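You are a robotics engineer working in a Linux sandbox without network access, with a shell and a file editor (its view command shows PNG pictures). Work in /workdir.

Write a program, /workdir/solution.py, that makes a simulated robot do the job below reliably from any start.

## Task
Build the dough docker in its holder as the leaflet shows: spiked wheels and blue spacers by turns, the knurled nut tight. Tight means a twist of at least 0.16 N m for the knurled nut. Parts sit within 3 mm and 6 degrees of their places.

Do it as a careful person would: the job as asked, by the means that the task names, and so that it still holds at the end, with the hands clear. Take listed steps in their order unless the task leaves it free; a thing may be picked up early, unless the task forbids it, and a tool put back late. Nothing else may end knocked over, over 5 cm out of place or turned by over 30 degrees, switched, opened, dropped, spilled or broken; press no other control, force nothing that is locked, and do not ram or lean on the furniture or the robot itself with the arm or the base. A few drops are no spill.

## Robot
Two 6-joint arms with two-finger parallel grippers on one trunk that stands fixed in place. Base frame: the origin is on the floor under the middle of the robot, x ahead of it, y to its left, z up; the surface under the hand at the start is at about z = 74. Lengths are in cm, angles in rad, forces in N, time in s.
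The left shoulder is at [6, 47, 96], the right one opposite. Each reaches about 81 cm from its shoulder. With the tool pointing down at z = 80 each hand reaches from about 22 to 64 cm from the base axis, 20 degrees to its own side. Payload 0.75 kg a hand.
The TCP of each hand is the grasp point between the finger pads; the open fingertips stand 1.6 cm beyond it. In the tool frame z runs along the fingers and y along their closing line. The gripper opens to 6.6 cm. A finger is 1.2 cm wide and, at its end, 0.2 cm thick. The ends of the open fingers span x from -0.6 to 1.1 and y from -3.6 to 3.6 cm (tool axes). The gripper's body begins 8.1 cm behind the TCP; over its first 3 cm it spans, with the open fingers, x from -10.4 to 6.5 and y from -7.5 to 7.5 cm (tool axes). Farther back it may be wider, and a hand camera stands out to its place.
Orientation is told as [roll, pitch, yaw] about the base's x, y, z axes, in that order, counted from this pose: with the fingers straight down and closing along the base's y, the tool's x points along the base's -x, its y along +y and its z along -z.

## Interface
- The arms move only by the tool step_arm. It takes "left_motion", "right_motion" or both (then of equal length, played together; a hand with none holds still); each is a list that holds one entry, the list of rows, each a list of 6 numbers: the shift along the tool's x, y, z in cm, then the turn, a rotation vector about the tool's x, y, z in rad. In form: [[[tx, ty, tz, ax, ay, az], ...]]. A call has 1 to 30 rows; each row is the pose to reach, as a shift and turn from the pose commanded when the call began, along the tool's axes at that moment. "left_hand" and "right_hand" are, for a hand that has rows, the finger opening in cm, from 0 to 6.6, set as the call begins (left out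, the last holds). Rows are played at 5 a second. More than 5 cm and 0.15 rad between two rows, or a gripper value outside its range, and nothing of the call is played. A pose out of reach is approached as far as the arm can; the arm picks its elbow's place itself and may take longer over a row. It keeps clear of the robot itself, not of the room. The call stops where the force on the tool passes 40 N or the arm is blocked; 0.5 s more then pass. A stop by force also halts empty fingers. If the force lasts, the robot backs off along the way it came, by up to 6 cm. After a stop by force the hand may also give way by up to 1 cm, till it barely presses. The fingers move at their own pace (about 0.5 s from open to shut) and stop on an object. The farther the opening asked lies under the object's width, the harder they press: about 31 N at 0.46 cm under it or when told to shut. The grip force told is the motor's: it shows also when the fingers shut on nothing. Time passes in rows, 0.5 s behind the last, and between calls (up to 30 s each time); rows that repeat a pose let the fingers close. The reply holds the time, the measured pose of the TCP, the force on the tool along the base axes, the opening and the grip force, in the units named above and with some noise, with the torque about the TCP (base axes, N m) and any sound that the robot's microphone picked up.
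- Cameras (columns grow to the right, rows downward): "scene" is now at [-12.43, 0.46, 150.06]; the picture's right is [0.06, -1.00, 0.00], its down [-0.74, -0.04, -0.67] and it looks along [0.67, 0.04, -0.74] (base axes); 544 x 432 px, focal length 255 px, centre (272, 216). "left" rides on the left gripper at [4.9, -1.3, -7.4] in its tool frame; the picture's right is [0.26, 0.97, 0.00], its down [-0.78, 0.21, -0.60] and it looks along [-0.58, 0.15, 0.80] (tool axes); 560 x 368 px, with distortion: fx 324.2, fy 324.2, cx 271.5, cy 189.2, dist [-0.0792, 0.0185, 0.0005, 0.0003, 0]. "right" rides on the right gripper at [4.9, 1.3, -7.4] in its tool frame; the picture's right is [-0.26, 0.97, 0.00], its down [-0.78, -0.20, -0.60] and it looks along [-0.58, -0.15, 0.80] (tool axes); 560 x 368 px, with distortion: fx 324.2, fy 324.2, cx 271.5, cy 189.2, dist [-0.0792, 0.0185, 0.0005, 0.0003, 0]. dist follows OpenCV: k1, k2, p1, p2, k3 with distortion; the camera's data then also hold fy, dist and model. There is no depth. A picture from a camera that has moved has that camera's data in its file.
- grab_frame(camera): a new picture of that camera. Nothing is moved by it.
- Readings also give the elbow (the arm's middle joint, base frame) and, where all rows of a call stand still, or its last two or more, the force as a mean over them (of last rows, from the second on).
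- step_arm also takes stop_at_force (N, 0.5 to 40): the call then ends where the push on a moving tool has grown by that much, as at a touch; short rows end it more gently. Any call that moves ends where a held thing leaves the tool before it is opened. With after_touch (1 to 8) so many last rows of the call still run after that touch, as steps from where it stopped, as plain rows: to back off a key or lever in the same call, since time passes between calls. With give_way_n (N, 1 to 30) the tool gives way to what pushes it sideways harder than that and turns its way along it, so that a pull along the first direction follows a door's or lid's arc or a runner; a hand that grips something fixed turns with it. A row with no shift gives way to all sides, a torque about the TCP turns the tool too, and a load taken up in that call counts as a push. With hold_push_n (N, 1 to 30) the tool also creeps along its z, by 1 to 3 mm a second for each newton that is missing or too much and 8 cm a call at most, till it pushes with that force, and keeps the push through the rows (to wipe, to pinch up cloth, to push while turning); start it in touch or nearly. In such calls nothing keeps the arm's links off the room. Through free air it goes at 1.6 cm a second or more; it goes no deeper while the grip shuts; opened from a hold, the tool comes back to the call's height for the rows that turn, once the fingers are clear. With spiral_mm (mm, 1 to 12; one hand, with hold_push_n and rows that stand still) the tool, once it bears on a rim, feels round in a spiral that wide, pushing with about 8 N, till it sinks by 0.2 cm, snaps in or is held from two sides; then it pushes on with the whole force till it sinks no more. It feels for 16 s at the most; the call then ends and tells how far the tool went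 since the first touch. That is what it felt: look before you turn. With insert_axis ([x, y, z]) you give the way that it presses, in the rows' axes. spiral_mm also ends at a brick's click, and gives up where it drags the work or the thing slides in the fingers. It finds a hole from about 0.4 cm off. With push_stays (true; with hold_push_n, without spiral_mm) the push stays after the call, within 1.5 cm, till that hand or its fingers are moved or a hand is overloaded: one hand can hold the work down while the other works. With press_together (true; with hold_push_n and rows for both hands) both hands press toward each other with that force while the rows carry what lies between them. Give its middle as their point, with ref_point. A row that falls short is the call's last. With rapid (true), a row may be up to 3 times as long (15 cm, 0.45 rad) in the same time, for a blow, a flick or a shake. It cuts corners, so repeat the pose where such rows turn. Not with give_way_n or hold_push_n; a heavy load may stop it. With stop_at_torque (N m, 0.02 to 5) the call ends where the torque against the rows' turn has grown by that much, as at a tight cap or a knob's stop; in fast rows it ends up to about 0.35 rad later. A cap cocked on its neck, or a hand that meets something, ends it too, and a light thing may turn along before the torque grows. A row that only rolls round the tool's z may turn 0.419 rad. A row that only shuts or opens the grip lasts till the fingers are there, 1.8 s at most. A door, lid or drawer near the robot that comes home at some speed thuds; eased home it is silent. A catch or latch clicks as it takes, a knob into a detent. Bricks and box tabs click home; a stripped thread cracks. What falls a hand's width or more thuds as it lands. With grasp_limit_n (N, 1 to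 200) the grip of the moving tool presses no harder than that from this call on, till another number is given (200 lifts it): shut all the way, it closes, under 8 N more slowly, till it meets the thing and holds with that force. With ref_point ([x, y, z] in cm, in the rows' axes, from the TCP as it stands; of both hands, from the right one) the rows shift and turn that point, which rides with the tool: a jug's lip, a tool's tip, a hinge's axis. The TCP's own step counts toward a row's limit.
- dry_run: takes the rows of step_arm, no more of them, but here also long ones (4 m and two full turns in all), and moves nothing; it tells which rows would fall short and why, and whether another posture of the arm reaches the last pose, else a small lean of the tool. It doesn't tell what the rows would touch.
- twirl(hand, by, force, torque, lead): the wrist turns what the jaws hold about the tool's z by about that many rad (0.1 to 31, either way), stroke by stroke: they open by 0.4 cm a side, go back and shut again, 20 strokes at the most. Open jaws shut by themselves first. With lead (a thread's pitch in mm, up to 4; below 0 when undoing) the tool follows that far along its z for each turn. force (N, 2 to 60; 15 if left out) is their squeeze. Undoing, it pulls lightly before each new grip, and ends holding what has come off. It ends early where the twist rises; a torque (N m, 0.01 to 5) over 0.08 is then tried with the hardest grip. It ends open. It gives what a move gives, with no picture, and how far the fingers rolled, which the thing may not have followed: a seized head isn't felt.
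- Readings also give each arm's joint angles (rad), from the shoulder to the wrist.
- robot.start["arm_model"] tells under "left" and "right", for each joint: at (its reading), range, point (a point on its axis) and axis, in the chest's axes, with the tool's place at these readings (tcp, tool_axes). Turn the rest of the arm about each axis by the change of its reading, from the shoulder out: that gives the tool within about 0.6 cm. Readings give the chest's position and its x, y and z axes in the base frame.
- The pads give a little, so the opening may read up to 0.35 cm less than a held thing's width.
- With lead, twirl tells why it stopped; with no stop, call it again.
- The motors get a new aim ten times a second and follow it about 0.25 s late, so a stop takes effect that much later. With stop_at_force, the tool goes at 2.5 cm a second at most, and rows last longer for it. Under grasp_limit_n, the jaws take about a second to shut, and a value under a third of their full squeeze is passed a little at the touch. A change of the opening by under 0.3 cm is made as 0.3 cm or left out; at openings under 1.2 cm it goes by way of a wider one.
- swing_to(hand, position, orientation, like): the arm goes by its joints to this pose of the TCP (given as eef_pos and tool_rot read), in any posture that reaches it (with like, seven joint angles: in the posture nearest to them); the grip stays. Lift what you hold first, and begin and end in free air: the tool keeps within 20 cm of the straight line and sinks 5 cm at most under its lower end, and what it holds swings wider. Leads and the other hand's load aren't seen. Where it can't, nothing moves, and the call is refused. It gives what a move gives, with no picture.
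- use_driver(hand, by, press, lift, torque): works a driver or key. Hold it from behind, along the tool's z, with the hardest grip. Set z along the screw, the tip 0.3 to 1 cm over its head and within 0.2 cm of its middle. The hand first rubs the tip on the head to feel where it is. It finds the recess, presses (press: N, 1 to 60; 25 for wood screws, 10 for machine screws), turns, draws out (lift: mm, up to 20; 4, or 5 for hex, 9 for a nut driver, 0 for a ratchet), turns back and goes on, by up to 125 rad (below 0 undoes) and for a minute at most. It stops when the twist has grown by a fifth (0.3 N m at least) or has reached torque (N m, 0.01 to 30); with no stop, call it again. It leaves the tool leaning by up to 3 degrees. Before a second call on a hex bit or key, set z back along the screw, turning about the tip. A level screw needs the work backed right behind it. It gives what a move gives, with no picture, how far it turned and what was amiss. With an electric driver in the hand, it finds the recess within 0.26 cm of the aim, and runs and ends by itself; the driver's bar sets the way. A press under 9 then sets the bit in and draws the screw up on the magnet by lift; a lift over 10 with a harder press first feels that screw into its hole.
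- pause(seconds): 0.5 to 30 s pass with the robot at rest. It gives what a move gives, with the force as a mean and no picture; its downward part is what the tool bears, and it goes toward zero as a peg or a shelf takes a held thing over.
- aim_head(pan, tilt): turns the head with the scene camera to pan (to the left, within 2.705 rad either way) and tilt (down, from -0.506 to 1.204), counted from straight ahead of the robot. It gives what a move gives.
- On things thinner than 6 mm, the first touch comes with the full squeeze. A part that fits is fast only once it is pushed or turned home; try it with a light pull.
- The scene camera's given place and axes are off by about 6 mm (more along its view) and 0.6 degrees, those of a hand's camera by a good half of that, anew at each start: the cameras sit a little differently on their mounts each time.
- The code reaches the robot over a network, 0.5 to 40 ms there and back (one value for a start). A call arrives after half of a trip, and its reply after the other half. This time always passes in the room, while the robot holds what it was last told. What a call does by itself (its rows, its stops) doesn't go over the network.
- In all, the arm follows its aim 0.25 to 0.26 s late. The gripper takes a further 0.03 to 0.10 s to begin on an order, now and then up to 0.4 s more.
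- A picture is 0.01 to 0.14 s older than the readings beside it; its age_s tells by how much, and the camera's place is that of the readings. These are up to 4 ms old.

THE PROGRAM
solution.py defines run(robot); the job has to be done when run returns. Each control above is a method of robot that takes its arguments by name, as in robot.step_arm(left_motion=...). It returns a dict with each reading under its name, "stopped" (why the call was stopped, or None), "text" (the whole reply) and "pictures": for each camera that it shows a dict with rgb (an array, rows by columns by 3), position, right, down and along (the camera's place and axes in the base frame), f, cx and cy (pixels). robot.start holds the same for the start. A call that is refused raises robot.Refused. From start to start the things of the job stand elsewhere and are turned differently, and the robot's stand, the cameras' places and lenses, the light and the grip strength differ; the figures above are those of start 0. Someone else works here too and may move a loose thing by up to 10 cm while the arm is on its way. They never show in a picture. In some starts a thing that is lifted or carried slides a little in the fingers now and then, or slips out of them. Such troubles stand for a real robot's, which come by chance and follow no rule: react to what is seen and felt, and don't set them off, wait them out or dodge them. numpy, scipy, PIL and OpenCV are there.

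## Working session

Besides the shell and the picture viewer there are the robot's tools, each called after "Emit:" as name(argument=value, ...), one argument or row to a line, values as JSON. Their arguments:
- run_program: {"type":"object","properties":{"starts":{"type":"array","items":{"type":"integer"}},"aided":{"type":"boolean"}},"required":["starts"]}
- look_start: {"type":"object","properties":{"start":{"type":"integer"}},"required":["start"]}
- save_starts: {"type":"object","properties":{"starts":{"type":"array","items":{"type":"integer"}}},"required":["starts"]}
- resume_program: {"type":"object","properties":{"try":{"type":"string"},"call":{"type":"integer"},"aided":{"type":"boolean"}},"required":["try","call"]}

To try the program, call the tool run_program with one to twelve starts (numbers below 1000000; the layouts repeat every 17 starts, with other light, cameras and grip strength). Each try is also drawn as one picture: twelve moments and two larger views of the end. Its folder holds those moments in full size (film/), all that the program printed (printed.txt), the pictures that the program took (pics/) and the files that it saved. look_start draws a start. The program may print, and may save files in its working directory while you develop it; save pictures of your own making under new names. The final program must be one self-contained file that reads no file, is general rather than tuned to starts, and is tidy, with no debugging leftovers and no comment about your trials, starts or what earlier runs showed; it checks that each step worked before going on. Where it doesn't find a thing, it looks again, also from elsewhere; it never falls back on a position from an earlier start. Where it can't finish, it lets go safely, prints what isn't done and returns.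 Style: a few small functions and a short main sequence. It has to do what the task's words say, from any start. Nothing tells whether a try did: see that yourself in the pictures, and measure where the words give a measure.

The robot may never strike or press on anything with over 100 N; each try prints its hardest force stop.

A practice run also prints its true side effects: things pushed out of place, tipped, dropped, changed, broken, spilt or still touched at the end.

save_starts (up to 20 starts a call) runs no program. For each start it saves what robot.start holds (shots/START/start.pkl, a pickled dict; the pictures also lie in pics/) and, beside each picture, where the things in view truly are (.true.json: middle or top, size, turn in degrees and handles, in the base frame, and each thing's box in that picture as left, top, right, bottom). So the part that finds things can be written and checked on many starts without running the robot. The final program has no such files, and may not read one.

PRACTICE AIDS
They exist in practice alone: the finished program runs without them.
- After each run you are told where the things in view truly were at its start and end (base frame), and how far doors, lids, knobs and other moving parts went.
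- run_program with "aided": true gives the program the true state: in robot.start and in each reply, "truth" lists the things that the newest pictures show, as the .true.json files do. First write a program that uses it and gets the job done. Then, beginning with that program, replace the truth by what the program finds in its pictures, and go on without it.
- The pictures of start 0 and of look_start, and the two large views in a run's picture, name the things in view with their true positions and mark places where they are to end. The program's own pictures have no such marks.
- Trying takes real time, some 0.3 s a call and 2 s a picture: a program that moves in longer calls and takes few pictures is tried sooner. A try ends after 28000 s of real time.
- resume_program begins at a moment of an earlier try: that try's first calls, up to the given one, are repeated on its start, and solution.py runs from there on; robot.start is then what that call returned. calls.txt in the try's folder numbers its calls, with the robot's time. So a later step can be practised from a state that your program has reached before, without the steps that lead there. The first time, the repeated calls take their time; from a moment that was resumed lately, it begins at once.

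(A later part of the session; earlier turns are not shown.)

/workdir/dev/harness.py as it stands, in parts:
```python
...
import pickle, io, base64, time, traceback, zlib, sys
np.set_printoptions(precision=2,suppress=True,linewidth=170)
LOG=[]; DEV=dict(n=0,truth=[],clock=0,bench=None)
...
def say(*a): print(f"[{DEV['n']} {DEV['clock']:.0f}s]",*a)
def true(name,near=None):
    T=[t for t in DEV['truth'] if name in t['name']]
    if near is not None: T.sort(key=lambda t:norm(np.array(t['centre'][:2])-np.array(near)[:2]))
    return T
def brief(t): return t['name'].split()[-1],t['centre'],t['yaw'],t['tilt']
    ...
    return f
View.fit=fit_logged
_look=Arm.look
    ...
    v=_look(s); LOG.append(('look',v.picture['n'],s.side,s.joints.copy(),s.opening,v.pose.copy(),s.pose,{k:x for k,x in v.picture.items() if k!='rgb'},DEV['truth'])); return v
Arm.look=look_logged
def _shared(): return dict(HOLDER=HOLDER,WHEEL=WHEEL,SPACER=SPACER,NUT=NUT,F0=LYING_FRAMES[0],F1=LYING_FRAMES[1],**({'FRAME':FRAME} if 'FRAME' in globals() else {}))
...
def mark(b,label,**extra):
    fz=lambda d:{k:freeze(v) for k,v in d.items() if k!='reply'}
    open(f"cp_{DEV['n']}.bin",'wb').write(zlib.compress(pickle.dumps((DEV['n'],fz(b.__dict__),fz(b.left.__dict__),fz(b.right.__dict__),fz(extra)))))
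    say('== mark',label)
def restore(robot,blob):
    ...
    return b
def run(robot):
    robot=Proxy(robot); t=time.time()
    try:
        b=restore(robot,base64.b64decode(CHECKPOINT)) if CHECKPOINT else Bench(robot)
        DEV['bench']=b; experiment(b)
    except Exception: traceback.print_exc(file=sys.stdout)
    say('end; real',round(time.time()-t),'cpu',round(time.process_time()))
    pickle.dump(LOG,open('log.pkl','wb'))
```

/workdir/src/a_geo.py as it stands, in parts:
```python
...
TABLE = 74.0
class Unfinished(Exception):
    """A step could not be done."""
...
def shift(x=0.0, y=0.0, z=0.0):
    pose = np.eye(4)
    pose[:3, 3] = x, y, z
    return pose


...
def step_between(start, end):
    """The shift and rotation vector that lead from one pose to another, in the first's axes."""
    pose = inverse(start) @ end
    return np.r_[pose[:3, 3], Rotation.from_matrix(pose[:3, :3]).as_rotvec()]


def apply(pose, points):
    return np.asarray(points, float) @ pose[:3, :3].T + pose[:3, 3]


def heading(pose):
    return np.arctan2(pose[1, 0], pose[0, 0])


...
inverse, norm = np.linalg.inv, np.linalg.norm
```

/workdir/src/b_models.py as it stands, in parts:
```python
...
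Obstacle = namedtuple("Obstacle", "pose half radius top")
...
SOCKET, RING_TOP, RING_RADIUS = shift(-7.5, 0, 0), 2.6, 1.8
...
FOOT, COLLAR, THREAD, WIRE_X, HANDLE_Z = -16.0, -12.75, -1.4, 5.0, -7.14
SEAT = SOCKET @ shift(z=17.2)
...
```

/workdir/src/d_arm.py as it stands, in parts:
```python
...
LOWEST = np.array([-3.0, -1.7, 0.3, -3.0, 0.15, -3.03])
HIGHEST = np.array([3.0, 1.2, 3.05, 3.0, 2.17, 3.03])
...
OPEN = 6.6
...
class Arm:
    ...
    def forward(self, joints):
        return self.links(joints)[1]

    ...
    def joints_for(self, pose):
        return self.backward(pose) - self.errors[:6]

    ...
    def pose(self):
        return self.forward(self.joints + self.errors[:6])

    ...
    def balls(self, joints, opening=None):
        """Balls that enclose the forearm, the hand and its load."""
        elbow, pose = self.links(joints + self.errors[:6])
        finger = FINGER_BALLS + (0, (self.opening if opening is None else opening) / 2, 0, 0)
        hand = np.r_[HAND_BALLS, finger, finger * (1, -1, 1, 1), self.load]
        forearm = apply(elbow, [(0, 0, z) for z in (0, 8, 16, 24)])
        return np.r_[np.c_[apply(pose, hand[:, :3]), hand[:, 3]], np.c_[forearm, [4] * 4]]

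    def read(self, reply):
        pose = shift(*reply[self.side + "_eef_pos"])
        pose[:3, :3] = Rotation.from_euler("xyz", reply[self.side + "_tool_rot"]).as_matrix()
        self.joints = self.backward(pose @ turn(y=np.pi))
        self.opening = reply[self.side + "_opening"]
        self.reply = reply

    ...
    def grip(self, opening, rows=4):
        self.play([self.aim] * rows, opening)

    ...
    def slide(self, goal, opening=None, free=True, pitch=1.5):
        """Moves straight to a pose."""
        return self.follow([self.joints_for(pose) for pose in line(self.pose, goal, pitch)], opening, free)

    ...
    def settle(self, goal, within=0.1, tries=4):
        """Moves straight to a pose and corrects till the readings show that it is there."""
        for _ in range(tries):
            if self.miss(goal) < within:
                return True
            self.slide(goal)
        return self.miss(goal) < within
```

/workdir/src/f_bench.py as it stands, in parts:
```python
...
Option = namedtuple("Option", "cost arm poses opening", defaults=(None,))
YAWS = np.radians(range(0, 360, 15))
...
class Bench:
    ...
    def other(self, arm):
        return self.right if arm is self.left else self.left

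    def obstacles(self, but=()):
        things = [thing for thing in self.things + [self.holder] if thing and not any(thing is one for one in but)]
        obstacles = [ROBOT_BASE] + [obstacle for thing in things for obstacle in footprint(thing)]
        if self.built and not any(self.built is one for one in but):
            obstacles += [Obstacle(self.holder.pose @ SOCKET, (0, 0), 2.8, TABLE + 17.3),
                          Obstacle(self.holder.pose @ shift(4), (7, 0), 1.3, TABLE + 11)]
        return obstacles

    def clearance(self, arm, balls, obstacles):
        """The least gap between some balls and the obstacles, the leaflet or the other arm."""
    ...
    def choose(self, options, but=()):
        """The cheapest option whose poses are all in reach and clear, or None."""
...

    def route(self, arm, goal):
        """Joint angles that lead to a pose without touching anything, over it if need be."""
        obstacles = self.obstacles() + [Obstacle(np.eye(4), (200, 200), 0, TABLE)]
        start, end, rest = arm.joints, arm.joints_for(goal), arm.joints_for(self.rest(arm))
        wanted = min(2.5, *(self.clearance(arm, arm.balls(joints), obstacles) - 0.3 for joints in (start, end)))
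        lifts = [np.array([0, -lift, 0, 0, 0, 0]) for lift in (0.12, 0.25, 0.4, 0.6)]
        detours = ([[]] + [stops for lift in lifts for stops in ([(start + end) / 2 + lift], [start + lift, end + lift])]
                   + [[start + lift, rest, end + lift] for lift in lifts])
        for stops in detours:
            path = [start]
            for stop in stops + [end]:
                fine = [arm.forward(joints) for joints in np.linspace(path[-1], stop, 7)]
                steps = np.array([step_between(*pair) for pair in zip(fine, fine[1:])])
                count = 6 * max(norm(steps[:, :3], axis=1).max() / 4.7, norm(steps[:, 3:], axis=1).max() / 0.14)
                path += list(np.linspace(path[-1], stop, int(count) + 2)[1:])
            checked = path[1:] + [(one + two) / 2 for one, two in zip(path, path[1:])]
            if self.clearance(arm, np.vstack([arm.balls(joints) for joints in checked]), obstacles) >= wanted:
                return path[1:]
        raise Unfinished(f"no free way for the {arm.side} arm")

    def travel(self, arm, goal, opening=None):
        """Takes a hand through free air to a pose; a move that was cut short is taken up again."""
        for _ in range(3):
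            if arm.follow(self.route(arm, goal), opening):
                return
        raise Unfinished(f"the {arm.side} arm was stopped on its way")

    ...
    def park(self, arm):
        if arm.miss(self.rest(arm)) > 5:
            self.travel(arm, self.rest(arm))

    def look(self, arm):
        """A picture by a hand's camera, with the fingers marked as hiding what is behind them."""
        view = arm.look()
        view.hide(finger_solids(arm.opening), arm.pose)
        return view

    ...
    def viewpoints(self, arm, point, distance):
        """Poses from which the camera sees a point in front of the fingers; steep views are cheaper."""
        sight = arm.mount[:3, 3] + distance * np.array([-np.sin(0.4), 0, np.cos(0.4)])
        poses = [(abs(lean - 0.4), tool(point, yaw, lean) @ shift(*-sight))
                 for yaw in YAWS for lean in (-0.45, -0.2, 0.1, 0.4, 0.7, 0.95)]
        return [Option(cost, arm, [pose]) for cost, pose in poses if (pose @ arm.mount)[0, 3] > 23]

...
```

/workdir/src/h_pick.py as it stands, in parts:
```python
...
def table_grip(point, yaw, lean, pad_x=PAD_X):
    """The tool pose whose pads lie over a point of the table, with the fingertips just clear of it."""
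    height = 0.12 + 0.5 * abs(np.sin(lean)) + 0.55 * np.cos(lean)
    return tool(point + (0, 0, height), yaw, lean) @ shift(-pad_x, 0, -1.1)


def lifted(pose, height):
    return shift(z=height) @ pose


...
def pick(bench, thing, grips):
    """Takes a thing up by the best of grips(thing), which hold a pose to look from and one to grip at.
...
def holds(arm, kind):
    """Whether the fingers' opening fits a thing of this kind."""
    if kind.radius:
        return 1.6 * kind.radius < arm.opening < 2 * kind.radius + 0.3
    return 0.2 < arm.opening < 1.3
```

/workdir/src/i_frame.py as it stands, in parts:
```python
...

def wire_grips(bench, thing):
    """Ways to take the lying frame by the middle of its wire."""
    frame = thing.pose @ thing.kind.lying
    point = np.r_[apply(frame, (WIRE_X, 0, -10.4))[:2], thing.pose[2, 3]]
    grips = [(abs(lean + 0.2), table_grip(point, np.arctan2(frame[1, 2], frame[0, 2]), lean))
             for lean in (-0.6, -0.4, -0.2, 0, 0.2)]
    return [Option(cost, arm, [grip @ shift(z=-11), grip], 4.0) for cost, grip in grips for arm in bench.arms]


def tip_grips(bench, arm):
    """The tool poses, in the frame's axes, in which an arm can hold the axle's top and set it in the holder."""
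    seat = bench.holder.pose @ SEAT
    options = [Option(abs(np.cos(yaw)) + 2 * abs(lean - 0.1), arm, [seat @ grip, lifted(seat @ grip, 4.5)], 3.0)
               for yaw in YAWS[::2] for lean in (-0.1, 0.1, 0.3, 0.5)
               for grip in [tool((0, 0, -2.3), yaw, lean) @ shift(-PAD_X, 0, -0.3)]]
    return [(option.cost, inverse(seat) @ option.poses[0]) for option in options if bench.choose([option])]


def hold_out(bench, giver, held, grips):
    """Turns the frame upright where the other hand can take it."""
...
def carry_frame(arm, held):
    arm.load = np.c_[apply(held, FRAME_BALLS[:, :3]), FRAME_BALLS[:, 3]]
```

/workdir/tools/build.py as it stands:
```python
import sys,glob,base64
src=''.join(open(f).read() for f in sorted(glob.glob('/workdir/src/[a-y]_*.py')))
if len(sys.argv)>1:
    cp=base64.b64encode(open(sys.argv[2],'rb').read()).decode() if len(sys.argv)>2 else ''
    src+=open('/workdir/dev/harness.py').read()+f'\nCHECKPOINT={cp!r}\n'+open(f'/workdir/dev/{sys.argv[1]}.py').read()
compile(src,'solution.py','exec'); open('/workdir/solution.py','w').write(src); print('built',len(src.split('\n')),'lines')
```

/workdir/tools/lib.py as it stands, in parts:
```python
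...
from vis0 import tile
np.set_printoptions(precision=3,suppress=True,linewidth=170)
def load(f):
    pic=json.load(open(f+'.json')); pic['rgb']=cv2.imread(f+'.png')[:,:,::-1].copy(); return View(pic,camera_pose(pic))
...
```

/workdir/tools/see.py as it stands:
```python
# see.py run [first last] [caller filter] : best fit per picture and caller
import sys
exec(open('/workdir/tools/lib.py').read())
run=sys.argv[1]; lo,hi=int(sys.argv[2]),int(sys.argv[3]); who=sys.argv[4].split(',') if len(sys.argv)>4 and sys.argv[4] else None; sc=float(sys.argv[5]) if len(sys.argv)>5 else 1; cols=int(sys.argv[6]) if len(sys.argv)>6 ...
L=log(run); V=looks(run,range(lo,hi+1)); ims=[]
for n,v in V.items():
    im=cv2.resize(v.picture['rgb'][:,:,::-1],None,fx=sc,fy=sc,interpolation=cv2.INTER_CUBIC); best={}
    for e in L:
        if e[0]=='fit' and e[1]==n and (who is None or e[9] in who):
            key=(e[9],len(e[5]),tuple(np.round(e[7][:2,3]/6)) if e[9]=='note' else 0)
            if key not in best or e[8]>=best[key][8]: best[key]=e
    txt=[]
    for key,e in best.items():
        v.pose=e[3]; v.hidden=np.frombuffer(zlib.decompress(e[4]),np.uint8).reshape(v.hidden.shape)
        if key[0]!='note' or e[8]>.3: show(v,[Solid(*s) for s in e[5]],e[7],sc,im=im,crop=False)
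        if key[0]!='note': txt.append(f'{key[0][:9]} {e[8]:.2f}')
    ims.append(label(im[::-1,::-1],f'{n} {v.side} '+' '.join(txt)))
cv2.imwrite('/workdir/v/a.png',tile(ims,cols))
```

View /workdir/v/a.png

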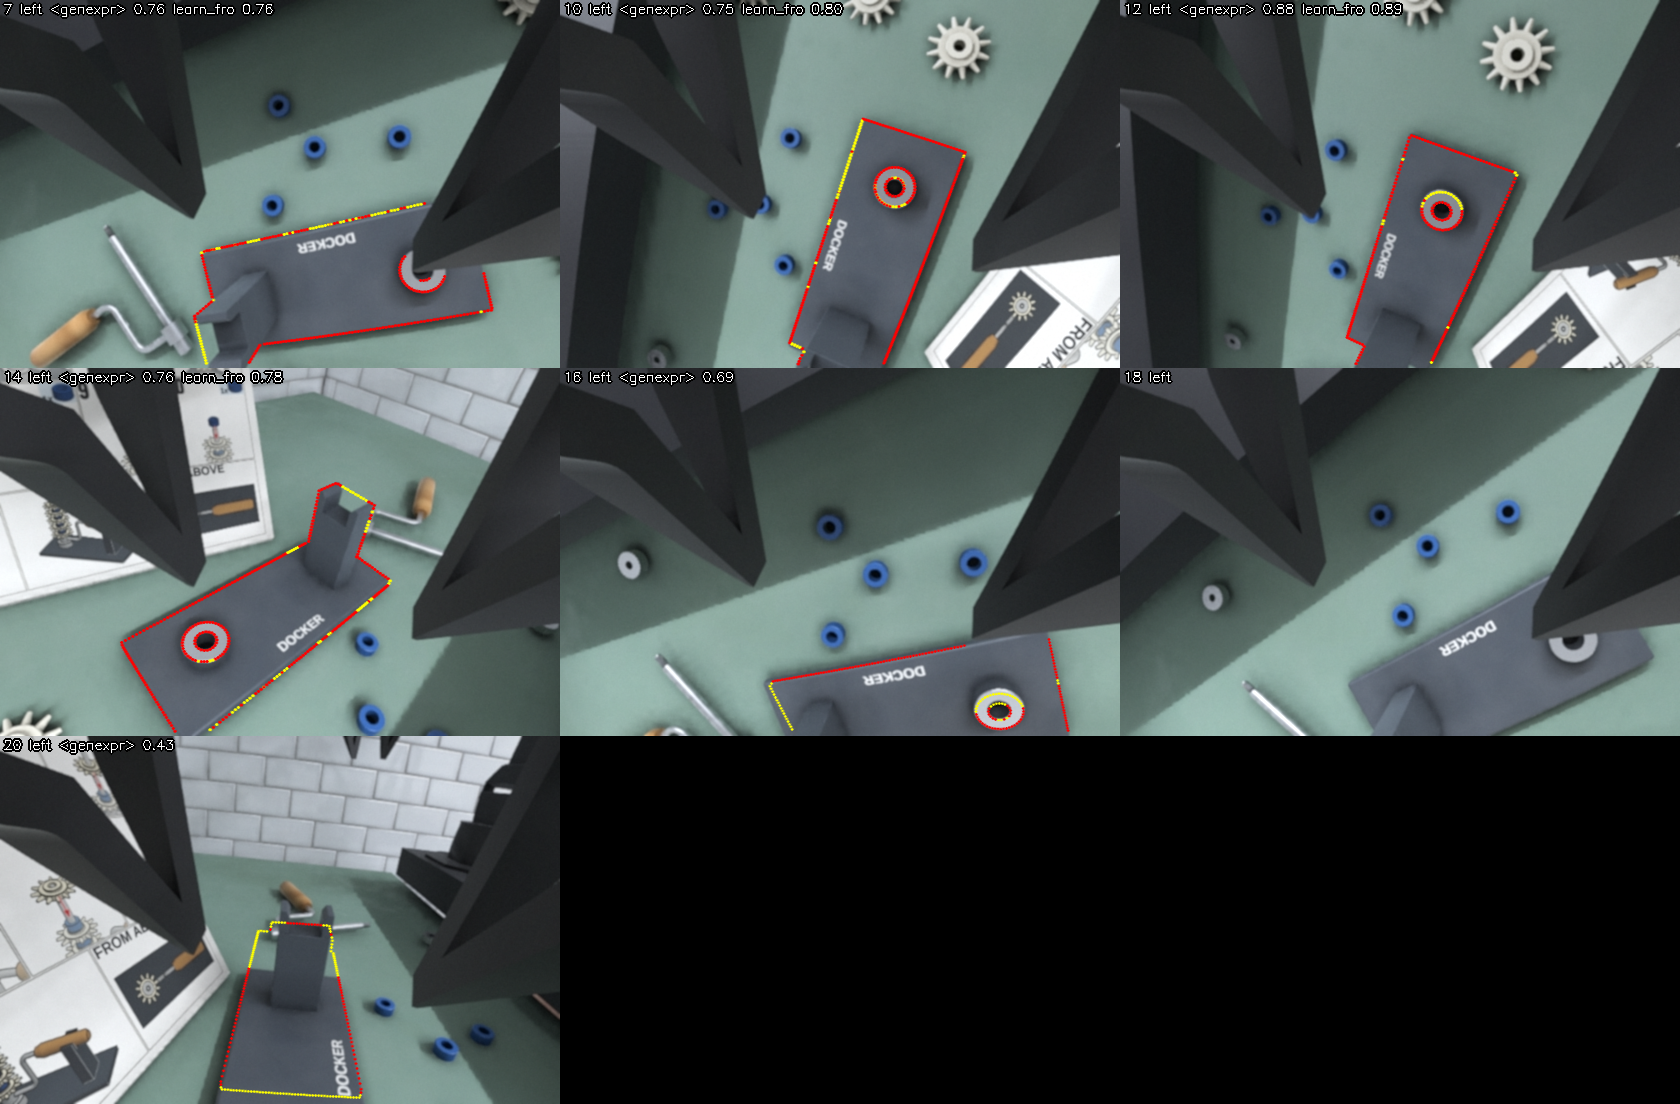

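```bash
cd /workdir; sed -i 's/return 0.2 < arm.opening < 1.3/return 0.2 < arm.opening < 2.9/' src/h_pick.py; python3 tools/build.py e3 runs/013_start7/cp_30.bin
```

```text
built 1026 lines
```

Emit:
resume_program(
  try="013_start7",
  call=30,
  aided=true,
)

```text
start 7: the program ran to its end; ended at 85 s after 14 calls; force stops 0; side effects: dk frame is still touched; picture: runs/015_start7/film.png
truly, at the start (base frame, cm): docker holder middle [44.3, -0.9, 79.4], turned -94.0 degrees; docker frame middle [35.9, -29.6, 75.3], turned -98.0 degrees; spiked wheel middle [35.3, 24.8, 74.7], turned -51.0 degrees; spiked wheel middle [30.1, 39.7, 74.7], turned 137.0 degrees; spiked wheel middle [45.5, 23.0, 74.7], turned 105.0 degrees; spiked wheel middle [50.8, 39.4, 74.7], turned 121.0 degrees; wheel spacer middle [33.8, -4.6, 74.5], turned -170.0 degrees; spiked wheel middle [55.3, 9.4, 74.7], turned -102.0 degrees; knurled nut middle [30.3, 0.8, 74.7], turned 18.0 degrees
truly, at the end (base frame, cm): docker holder middle [44.3, -0.9, 79.4], turned -94.0 degrees; docker frame middle [32.4, 6.4, 94.9], turned -165.0 degrees; spiked wheel middle [35.3, 24.8, 74.7], turned -51.0 degrees; spiked wheel middle [30.1, 39.7, 74.7], turned 137.0 degrees; spiked wheel middle [45.5, 23.0, 74.7], turned 105.0 degrees; spiked wheel middle [50.8, 39.4, 74.7], turned 121.0 degrees; spiked wheel middle [55.3, 9.4, 74.7], turned -102.0 degrees; knurled nut middle [30.3, 0.8, 74.7], turned 18.0 degrees
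[36 76s] picked ([35.9, -29.8, 79.9], -98.0, 89) exp (array([ 35.73, -29.62,  79.78]), -98, 89) 2.41 22.1 None
[38 78s] up ([35.6, -30.0, 89.7], -98.0, 88) exp (array([ 35.42, -29.9 ,  89.54]), -98, 88) 2.41 21.7 None
[39 80s]   way ([32.4, -17.9, 91.5], -113.0, 69) exp (array([ 32.15, -17.68,  91.4 ]), -113, 69) 2.41 22.1 None
[40 82s]   way ([30.5, -6.2, 94.9], -136.0, 43) exp (array([30.25, -5.91, 94.92]), -136, 43) 2.41 22.1 None
[41 83s]   way ([30.9, 3.0, 95.3], -157.0, 14) exp (array([30.81,  3.39, 95.35]), -157, 14) 2.41 21.6 None
[42 84s]   way ([32.4, 6.4, 94.9], -165.0, 1) exp (array([32.29,  6.72, 95.04]), -165, 0) 2.41 21.8 None
[44 84s] end; real 37 cpu 2
```

```bash
cd /workdir; python3 - <<'E'
s=open('/workdir/src/i_frame.py').read()
a=s.index("def wire_grips"); b=s.index("def tip_grips")
s=s[:a]+'''def handle_grips(thing, arms):
    """Ways to take the lying frame by the near end of its handle."""
    frame = thing.pose @ thing.kind.lying
    point = np.r_[apply(frame, (9.9, 0, HANDLE_Z))[:2], thing.pose[2, 3]]
    grips = [(abs(lean) + flip, table_grip(point, heading(frame) + flip * np.pi, lean))
             for lean in (-0.5, -0.25, 0, 0.25, 0.5) for flip in (0, 1)]
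    return [Option(cost, arm, [grip @ shift(z=-9), grip], 5.0) for cost, grip in grips for arm in arms]


'''+s[b:]
s=s.replace("for yaw in YAWS[::2] for lean in (-0.1, 0.1, 0.3, 0.5)","for yaw in (np.pi / 2, -np.pi / 2) for lean in (-0.1, 0.1, 0.3, 0.5)").replace("abs(np.cos(yaw)) + 2 * abs","2 * abs")
open('/workdir/src/i_frame.py','w').write(s)
E
cat > dev/e4.py <<'E'
def fr(tag,arm,held=None):
    t=true('frame')[0]; s=''
    if held is not None: F=arm.pose@held; s=(apply(F,(9.1,0,-8)),round(np.degrees(heading(F))),round(np.degrees(np.arccos(F[2,2]))))
    say(tag,brief(t)[1:],'exp',s,arm.opening,arm.reply[arm.side+'_gripper_force'],arm.reply.get(arm.side+'_contact_force'))
def experiment(b):
    thing=[t for t in b.things if t.kind.name=='frame'][0]
    arm,held=pick(b,thing,lambda t:handle_grips(t,b.arms)); held=held@thing.kind.lying; carry_frame(arm,held); fr('picked',arm,held)
    taker=b.other(arm); grips=tip_grips(b,taker); say([c for c,g in grips])
    hold_out(b,arm,held,grips); b.look(arm); fr('out',arm,held)
    frame=arm.pose@held; load=arm.load; arm.load=load[:0]
    o=b.choose([Option(c,taker,[frame@g@shift(z=-6),frame@g],3.0) for c,g in grips]); arm.load=load
    b.travel(taker,o.poses[0],OPEN); b.look(taker); b.look(arm)
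    mark(b,'hover',held=held,grip=inverse(frame)@o.poses[1])
    taker.settle(o.poses[1],0.15); b.look(taker); taker.grip(0); h=inverse(taker.pose)@arm.pose@held; fr('both',taker,h)
    arm.grip(5.5); fr('released',taker,h); arm.slide(arm.pose@shift(z=-6)); arm.load=load[:0]; carry_frame(taker,h); b.look(arm); b.look(taker); fr('back',taker,h)
    b.park(arm); seat=b.holder.pose@SEAT; goal=seat@inverse(h)
    b.travel(taker,lifted(goal,4)); taker.settle(lifted(goal,3.5)); b.look(taker); fr('above',taker,h); say(b.holder.pose[:2,3],brief(true('holder')[0]))
    mark(b,'above',held=h)
    v=b.look_at if 0 else None
    p=(b.holder.pose@SOCKET)[:3,3]+(0,0,5); o=b.choose([x._replace(cost=-x.cost) for x in b.viewpoints(arm,p,24)]); b.travel(arm,o.poses[0],OPEN); b.look(arm)
    for z in (2.5,1.6,1,0.4,-0.4):
        taker.slide(lifted(goal,z),free=False); fr(z,taker,h); print('     lag',(taker.pose-lifted(goal,z))[:3,3]); b.look(arm)
    b.look(taker); taker.grip(3); fr('let go',taker,h); taker.slide(taker.pose@shift(z=-6)); b.look(taker); b.look(arm); fr('end',taker)
E
python3 tools/build.py e4 runs/013_start7/cp_30.bin
```

```text
built 1031 lines
```

Emit:
resume_program(
  try="013_start7",
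  call=30,
  aided=true,
)

```text
start 7: the program ran to its end; ended at 102 s after 27 calls; force stops 0; side effects: dk frame is still touched; picture: runs/016_start7/film.png
truly, at the start (base frame, cm): docker holder middle [44.3, -0.9, 79.4], turned -94.0 degrees; docker frame middle [35.9, -29.6, 75.3], turned -98.0 degrees; spiked wheel middle [35.3, 24.8, 74.7], turned -51.0 degrees; spiked wheel middle [30.1, 39.7, 74.7], turned 137.0 degrees; spiked wheel middle [45.5, 23.0, 74.7], turned 105.0 degrees; spiked wheel middle [50.8, 39.4, 74.7], turned 121.0 degrees; wheel spacer middle [33.8, -4.6, 74.5], turned -170.0 degrees; spiked wheel middle [55.3, 9.4, 74.7], turned -102.0 degrees; knurled nut middle [30.3, 0.8, 74.7], turned 18.0 degrees
truly, at the end (base frame, cm): docker holder middle [44.3, -0.9, 79.4], turned -94.0 degrees; docker frame middle [44.0, -2.1, 86.2], turned -94.0 degrees; spiked wheel middle [35.3, 24.8, 74.7], turned -51.0 degrees; spiked wheel middle [30.1, 39.7, 74.7], turned 137.0 degrees; spiked wheel middle [45.5, 23.0, 74.7], turned 105.0 degrees; spiked wheel middle [50.8, 39.4, 74.7], turned 121.0 degrees; wheel spacer middle [33.8, -4.6, 74.5], turned -170.0 degrees; spiked wheel middle [55.3, 9.4, 74.7], turned -102.0 degrees; knurled nut middle [30.3, 0.8, 74.7], turned 18.0 degrees; leaflet middle [74.5, -10.3, 87.3], turned -87.0 degrees
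[36 76s] picked ([35.5, -29.8, 79.8], -98.0, 88) exp (array([ 35.44, -29.71,  79.66]), -98, 88) 2.41 22.2 [-0.1, 0.2, -4.2]
[36 76s] [0.0, 0.39999999999999997, 0.8, 0.4]
[38 81s] out ([32.1, 5.9, 94.3], -164.0, 2) exp (array([32.04,  6.26, 94.35]), -164, 2) 2.41 21.7 [-1.9, -2.0, -1.0]
[41 83s] == mark hover
[46 88s] both ([32.2, 6.0, 94.3], -164.0, 2) exp (array([32.04,  6.26, 94.35]), -164, 2) 0.94 21.6 [-0.4, 0.7, 0.3]
[47 90s] released ([32.3, 6.1, 94.1], -165.0, 2) exp (array([32.04,  6.26, 94.35]), -164, 2) 0.94 21.6 [-0.4, 0.7, 0.3]
[50 92s] back ([32.3, 6.1, 94.1], -165.0, 2) exp (array([32.04,  6.26, 94.35]), -164, 2) 0.94 21.6 [-0.4, 0.7, 0.3]
[57 102s] above ([44.0, -2.1, 86.2], -94.0, 2) exp (array([44.17, -2.03, 86.57]), -94, 0) 0.95 22.5 [2.6, -1.8, 0.9]
[57 102s] [44.32 -0.47] ('holder', [44.3, -0.9, 79.4], -94.0, 0)
[57 102s] == mark above
Traceback (most recent call last):
  File "solution.py", line 1002, in run
    DEV['bench']=b; experiment(b)
                    ~~~~~~~~~~^^^
  File "solution.py", line 1027, in experiment
    p=(b.holder.pose@SOCKET)[:3,3]+(0,0,5); o=b.choose([x._replace(cost=-x.cost) for x in b.viewpoints(arm,p,24)]); b.travel(arm,o.poses[0],OPEN); b.look(arm)
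                                                                                                                    ~~~~~~~~^^^^^^^^^^^^^^^^^^^^^
  File "solution.py", line 619, in travel
    if arm.follow(self.route(arm, goal), opening):
                  ~~~~~~~~~~^^^^^^^^^^^
  File "solution.py", line 614, in route
    raise Unfinished(f"no free way for the {arm.side} arm")
<run_path>.Unfinished: no free way for the right arm
[57 102s] end; real 61 cpu 2
```

```bash
cd /workdir; python3 tools/see.py 016_start7 30 60 x 1 3
cat > dev/e5.py <<'E'
def fr(tag,arm,held=None):
    t=true('frame')[0]; s=''
    if held is not None: F=arm.pose@held; s=(apply(F,(9.1,0,-8)),round(np.degrees(heading(F))),round(np.degrees(np.arccos(F[2,2]))))
    say(tag,brief(t)[1:],'exp',s,arm.opening,arm.reply[arm.side+'_gripper_force'],arm.reply.get(arm.side+'_contact_force'))
def experiment(b):
    h=DEV['held']; taker,arm=b.left,b.right; seat=b.holder.pose@SEAT; goal=seat@inverse(h)
    p=(b.holder.pose@SOCKET)[:3,3]+(0,0,5); o=b.choose([x._replace(cost=3*abs(x.cost-.55)) for x in b.viewpoints(arm,p,24)]); b.travel(arm,o.poses[0],OPEN); b.look(arm)
    for z in (2.5,1.6,1,0.4,-0.4):
        taker.slide(lifted(goal,z),free=False); fr(z,taker,h); print('     lag',(taker.pose-lifted(goal,z))[:3,3]); b.look(arm)
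    b.look(taker); taker.grip(3); fr('let go',taker,h); taker.slide(taker.pose@shift(z=-6)); b.look(taker); b.look(arm); fr('end',taker)
    taker.load=taker.load[:0]; b.built.append(None); mark(b,'frame in')
E
python3 tools/build.py e5 runs/016_start7/cp_57.bin
```

```text
built 1019 lines
```

View /workdir/v/a.png

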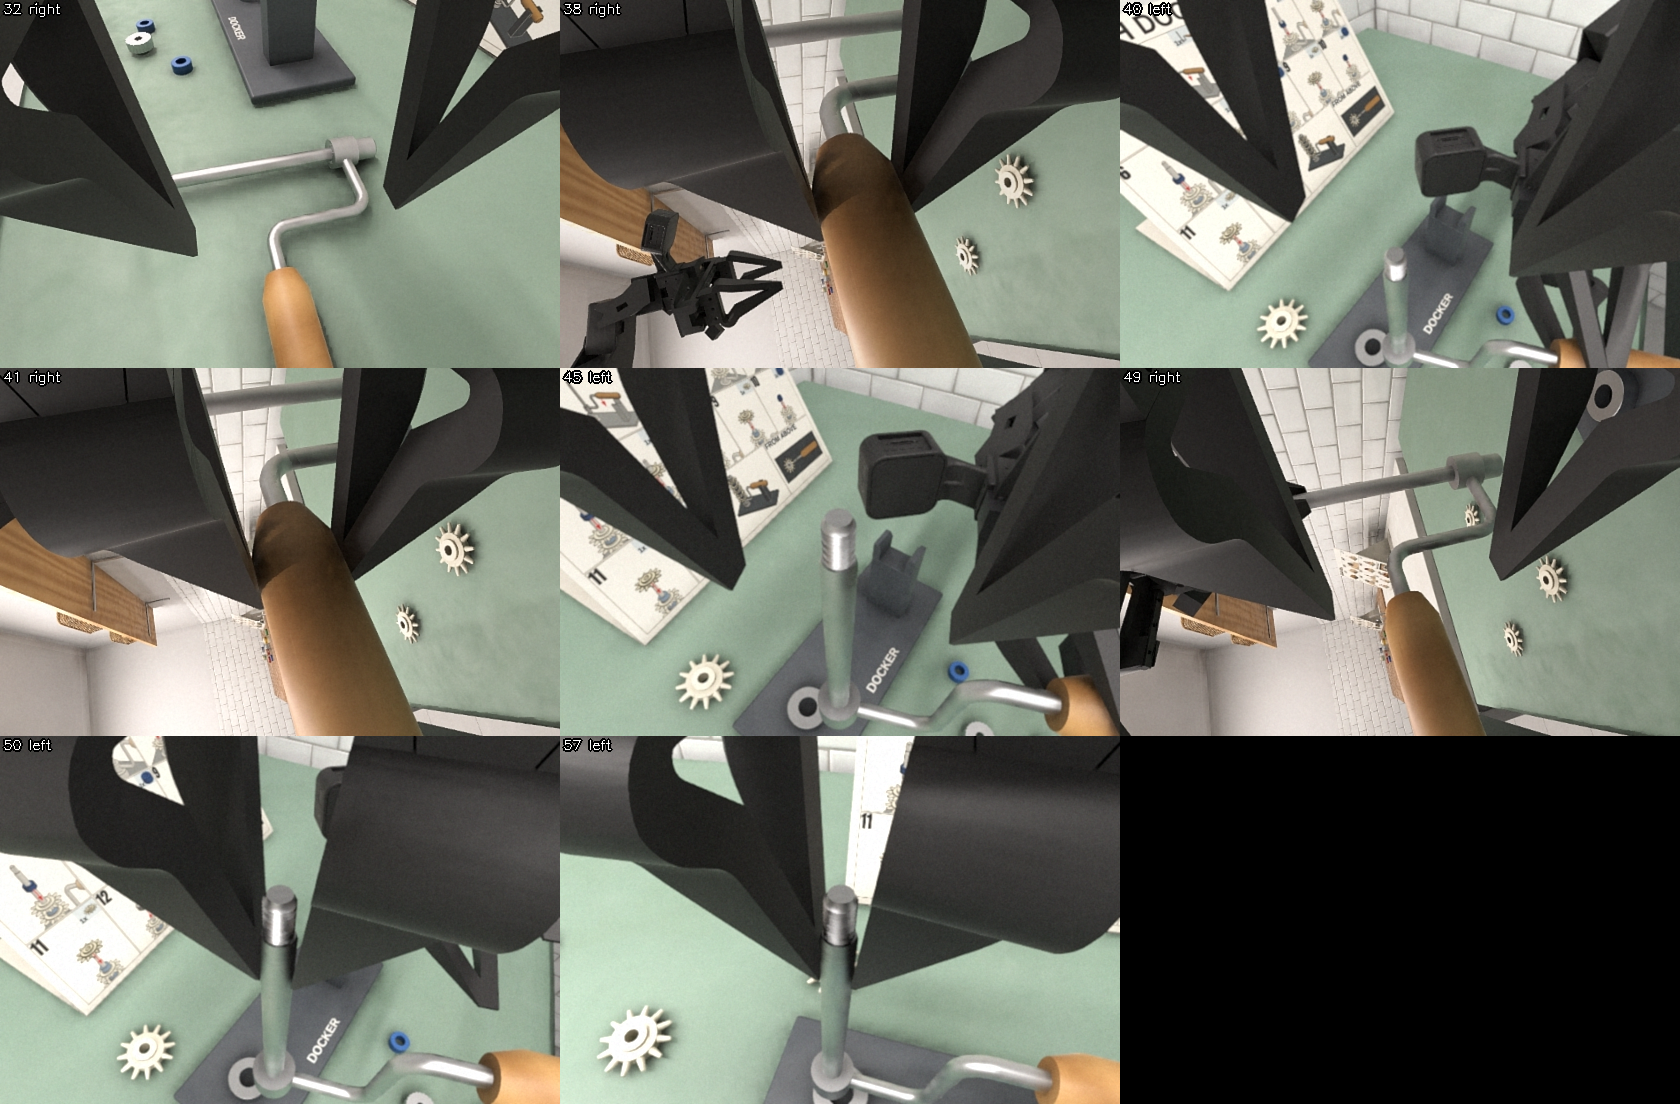

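Emit:
resume_program(
  try="016_start7",
  call=57,
  aided=true,
)

```text
start 7: the program ran to its end; ended at 102 s after 0 calls; force stops 0; side effects: dk frame is still touched; picture: runs/017_start7/film.png
truly, at the start (base frame, cm): docker holder middle [44.3, -0.9, 79.4], turned -94.0 degrees; docker frame middle [35.9, -29.6, 75.3], turned -98.0 degrees; spiked wheel middle [35.3, 24.8, 74.7], turned -51.0 degrees; spiked wheel middle [30.1, 39.7, 74.7], turned 137.0 degrees; spiked wheel middle [45.5, 23.0, 74.7], turned 105.0 degrees; spiked wheel middle [50.8, 39.4, 74.7], turned 121.0 degrees; wheel spacer middle [33.8, -4.6, 74.5], turned -170.0 degrees; spiked wheel middle [55.3, 9.4, 74.7], turned -102.0 degrees; knurled nut middle [30.3, 0.8, 74.7], turned 18.0 degrees
truly, at the end (base frame, cm): docker holder middle [44.3, -0.9, 79.4], turned -94.0 degrees; docker frame middle [44.0, -2.1, 86.2], turned -94.0 degrees; spiked wheel middle [35.3, 24.8, 74.7], turned -51.0 degrees; spiked wheel middle [30.1, 39.7, 74.7], turned 137.0 degrees; spiked wheel middle [45.5, 23.0, 74.7], turned 105.0 degrees; spiked wheel middle [50.8, 39.4, 74.7], turned 121.0 degrees; wheel spacer middle [33.8, -4.6, 74.5], turned -170.0 degrees; spiked wheel middle [55.3, 9.4, 74.7], turned -102.0 degrees; knurled nut middle [30.3, 0.8, 74.7], turned 18.0 degrees; leaflet middle [74.5, -10.3, 87.3], turned -87.0 degrees
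Traceback (most recent call last):
  File "solution.py", line 1002, in run
    DEV['bench']=b; experiment(b)
                    ~~~~~~~~~~^^^
  File "solution.py", line 1014, in experiment
    p=(b.holder.pose@SOCKET)[:3,3]+(0,0,5); o=b.choose([x._replace(cost=3*abs(x.cost-.55)) for x in b.viewpoints(arm,p,24)]); b.travel(arm,o.poses[0],OPEN); b.look(arm)
                                                                                                                              ~~~~~~~~^^^^^^^^^^^^^^^^^^^^^
  File "solution.py", line 619, in travel
    if arm.follow(self.route(arm, goal), opening):
                  ~~~~~~~~~~^^^^^^^^^^^
  File "solution.py", line 614, in route
    raise Unfinished(f"no free way for the {arm.side} arm")
<run_path>.Unfinished: no free way for the right arm
[57 0s] end; real 0 cpu 1
```

```bash
cd /workdir; cat >> tools/lib.py <<'E'
def checkpoint(run,n):
    if 'restore' not in globals():
        h=open('/workdir/dev/harness.py').read(); exec(h.replace('View.fit=fit_logged','').replace('Arm.look=look_logged','').replace('def run(robot)','def run_(robot)').replace('precision=2','precision=3'),globals())
    return restore(None,open(f'/workdir/runs/{run}/cp_{n}.bin','rb').read())
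E
cat > /tmp/r1.py <<'E'
exec(open('/workdir/tools/lib.py').read())
b=checkpoint('016_start7',57); arm=b.right
p=(b.holder.pose@SOCKET)[:3,3]+(0,0,5); o=b.choose([x._replace(cost=3*abs(x.cost-.55)) for x in b.viewpoints(arm,p,24)])
end=arm.joints_for(o.poses[0]); print(arm.joints,end,o.poses[0],o.cost)
obs=b.obstacles()
for j in np.linspace(arm.joints,end,12): print(np.round(b.clearance(arm,arm.balls(j),obs),1),arm.forward(j)[:3,3])
E
python3 /tmp/r1.py
```

```text
[ 0.182 -0.23   1.989 -0.017  1.392 -0.25 ] [ 1.307  0.685  1.327 -1.143  0.908 -1.384] [[ 0.562  0.259  0.786 35.43 ]
 [ 0.151 -0.966  0.211  5.842]
 [ 0.813  0.    -0.582 91.216]
 [ 0.     0.     0.     1.   ]] 0.34002486180919766
21.2 [ 33.83 -42.23 100.97]
22.2 [ 36.496 -40.519 100.41 ]
23.4 [ 39.068 -38.129  99.841]
20.3 [ 41.404 -35.043  99.25 ]
15.5 [ 43.357 -31.275  98.622]
11.4 [ 44.775 -26.87   97.937]
8.5 [ 45.513 -21.908  97.177]
7.8 [ 45.437 -16.504  96.32 ]
2.9 [ 44.437 -10.802  95.345]
1.4 [42.431 -4.975 94.231]
1.9 [39.37   0.785 92.958]
3.8 [35.246  6.271 91.51 ]
```

```bash
cd /workdir; python3 - <<'E'
s=open('/workdir/src/f_bench.py').read()
a=s.index("    def route(self"); b=s.index("    def travel(self")
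s=s[:a]+'''    def route(self, arm, goal):
        """Joint angles that lead to a pose without touching anything, by a detour if need be."""
        obstacles = self.obstacles() + [Obstacle(np.eye(4), (200, 200), 0, TABLE)]
        start, end, rest = arm.joints, arm.joints_for(goal), arm.joints_for(self.rest(arm))
        at_ends = min(self.clearance(arm, arm.balls(joints), obstacles) for joints in (start, end))
        lifts = [np.array([0, -lift, 0, 0, 0, 0]) for lift in (0.12, 0.25, 0.4, 0.6)]
        asides = np.random.default_rng(0).normal(0, 0.3, (40, 6))
        detours = ([[]] + [stops for lift in lifts for stops in ([(start + end) / 2 + lift], [start + lift, end + lift])]
                   + [[start + lift, rest, end + lift] for lift in lifts] + [[(start + end) / 2 + aside] for aside in asides])
        tried = []
        for stops in detours:
            path = arm.path(np.clip([start, *stops, end], LOWEST, HIGHEST))
            checked = path[1:] + [(one + two) / 2 for one, two in zip(path, path[1:])]
            tried.append((self.clearance(arm, np.vstack([arm.balls(joints) for joints in checked]), obstacles), path[1:]))
            if tried[-1][0] >= min(2.5, at_ends - 0.3):
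                break
        room, path = max(tried, key=lambda entry: entry[0])
        if room < min(0.7, at_ends - 0.5):
            raise Unfinished(f"no free way for the {arm.side} arm")
        return path

'''+s[b:]
open('/workdir/src/f_bench.py','w').write(s)
s=open('/workdir/src/d_arm.py').read()
s=s.replace('''    def read(self, reply):''','''    def path(self, stops):
        """Joint angles through some stops, as far apart as rows may be."""
        path = [stops[0]]
        for stop in stops[1:]:
            fine = [self.forward(joints) for joints in np.linspace(path[-1], stop, 7)]
            steps = np.array([step_between(*pair) for pair in zip(fine, fine[1:])])
            count = 6 * max(norm(steps[:, :3], axis=1).max() / 4.7, norm(steps[:, 3:], axis=1).max() / 0.14)
            path += list(np.linspace(path[-1], stop, int(count) + 2)[1:])
        return path

    def read(self, reply):''')
open('/workdir/src/d_arm.py','w').write(s)
E
python3 tools/build.py e5 runs/016_start7/cp_57.bin
```

```text
built 1030 lines
```

Emit:
resume_program(
  try="016_start7",
  call=57,
  aided=true,
)

```text
start 7: the program ran to its end; ended at 117 s after 17 calls; force stops 0; side effects: none; picture: runs/018_start7/film.png
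truly, at the start (base frame, cm): docker holder middle [44.3, -0.9, 79.4], turned -94.0 degrees; docker frame middle [35.9, -29.6, 75.3], turned -98.0 degrees; spiked wheel middle [35.3, 24.8, 74.7], turned -51.0 degrees; spiked wheel middle [30.1, 39.7, 74.7], turned 137.0 degrees; spiked wheel middle [45.5, 23.0, 74.7], turned 105.0 degrees; spiked wheel middle [50.8, 39.4, 74.7], turned 121.0 degrees; wheel spacer middle [33.8, -4.6, 74.5], turned -170.0 degrees; spiked wheel middle [55.3, 9.4, 74.7], turned -102.0 degrees; knurled nut middle [30.3, 0.8, 74.7], turned 18.0 degrees
truly, at the end (base frame, cm): docker holder middle [44.3, -0.9, 79.4], turned -94.0 degrees; docker frame middle [44.1, -2.3, 83.2], turned -94.0 degrees; spiked wheel middle [35.3, 24.8, 74.7], turned -51.0 degrees; wheel spacer middle [25.6, 7.4, 74.5], turned 49.0 degrees; spiked wheel middle [30.1, 39.7, 74.7], turned 137.0 degrees; wheel spacer middle [31.2, 5.4, 74.5], turned -112.0 degrees; spiked wheel middle [45.5, 23.0, 74.7], turned 105.0 degrees; spiked wheel middle [50.8, 39.4, 74.7], turned 121.0 degrees; spiked wheel middle [55.3, 9.4, 74.7], turned -102.0 degrees; knurled nut middle [30.3, 0.8, 74.7], turned 18.0 degrees; leaflet middle [74.5, -10.3, 87.3], turned -87.0 degrees
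[60 108s] 2.5 ([44.0, -2.0, 85.2], -94.0, 2) exp (array([44.22, -1.88, 85.54]), -94, 0) 0.95 22.3 [2.8, -2.3, 0.1]
     lag [-0.02  0.15 -0.11]
[62 109s] 1.6 ([44.1, -2.2, 84.9], -94.0, 2) exp (array([44.27, -2.09, 85.21]), -94, 0) 0.95 21.5 [-0.4, 0.1, 0.5]
     lag [ 0.02 -0.    0.38]
[64 110s] 1 ([44.0, -2.2, 84.4], -95.0, 2) exp (array([44.34, -2.17, 84.78]), -94, 1) 0.95 22.1 [1.1, -1.0, 4.1]
     lag [ 0.09 -0.06  0.52]
[66 111s] 0.4 ([44.1, -2.3, 84.2], -95.0, 3) exp (array([44.54, -2.38, 84.82]), -94, 1) 0.95 21.8 [0.4, -0.6, 7.5]
     lag [ 0.23 -0.23  1.09]
[68 112s] -0.4 ([44.2, -2.4, 84.1], -95.0, 4) exp (array([44.84, -2.68, 84.68]), -94, 2) 1.0 22.0 [3.0, -2.6, 11.1]
     lag [ 0.43 -0.43  1.63]
[71 115s] let go ([44.1, -2.3, 83.2], -94.0, 0) exp (array([44.78, -2.61, 84.65]), -94, 2) 2.96 0.1 [2.2, -1.9, 0.4]
[74 117s] end ([44.1, -2.3, 83.2], -94.0, 0) exp  2.96 0.0 [0.5, -0.6, -2.3]
[74 117s] == mark frame in
[74 117s] end; real 31 cpu 1
```

```bash
cd /workdir; python3 tools/see.py 018_start7 57 90 x 1 3
```

```text
(no output)
```

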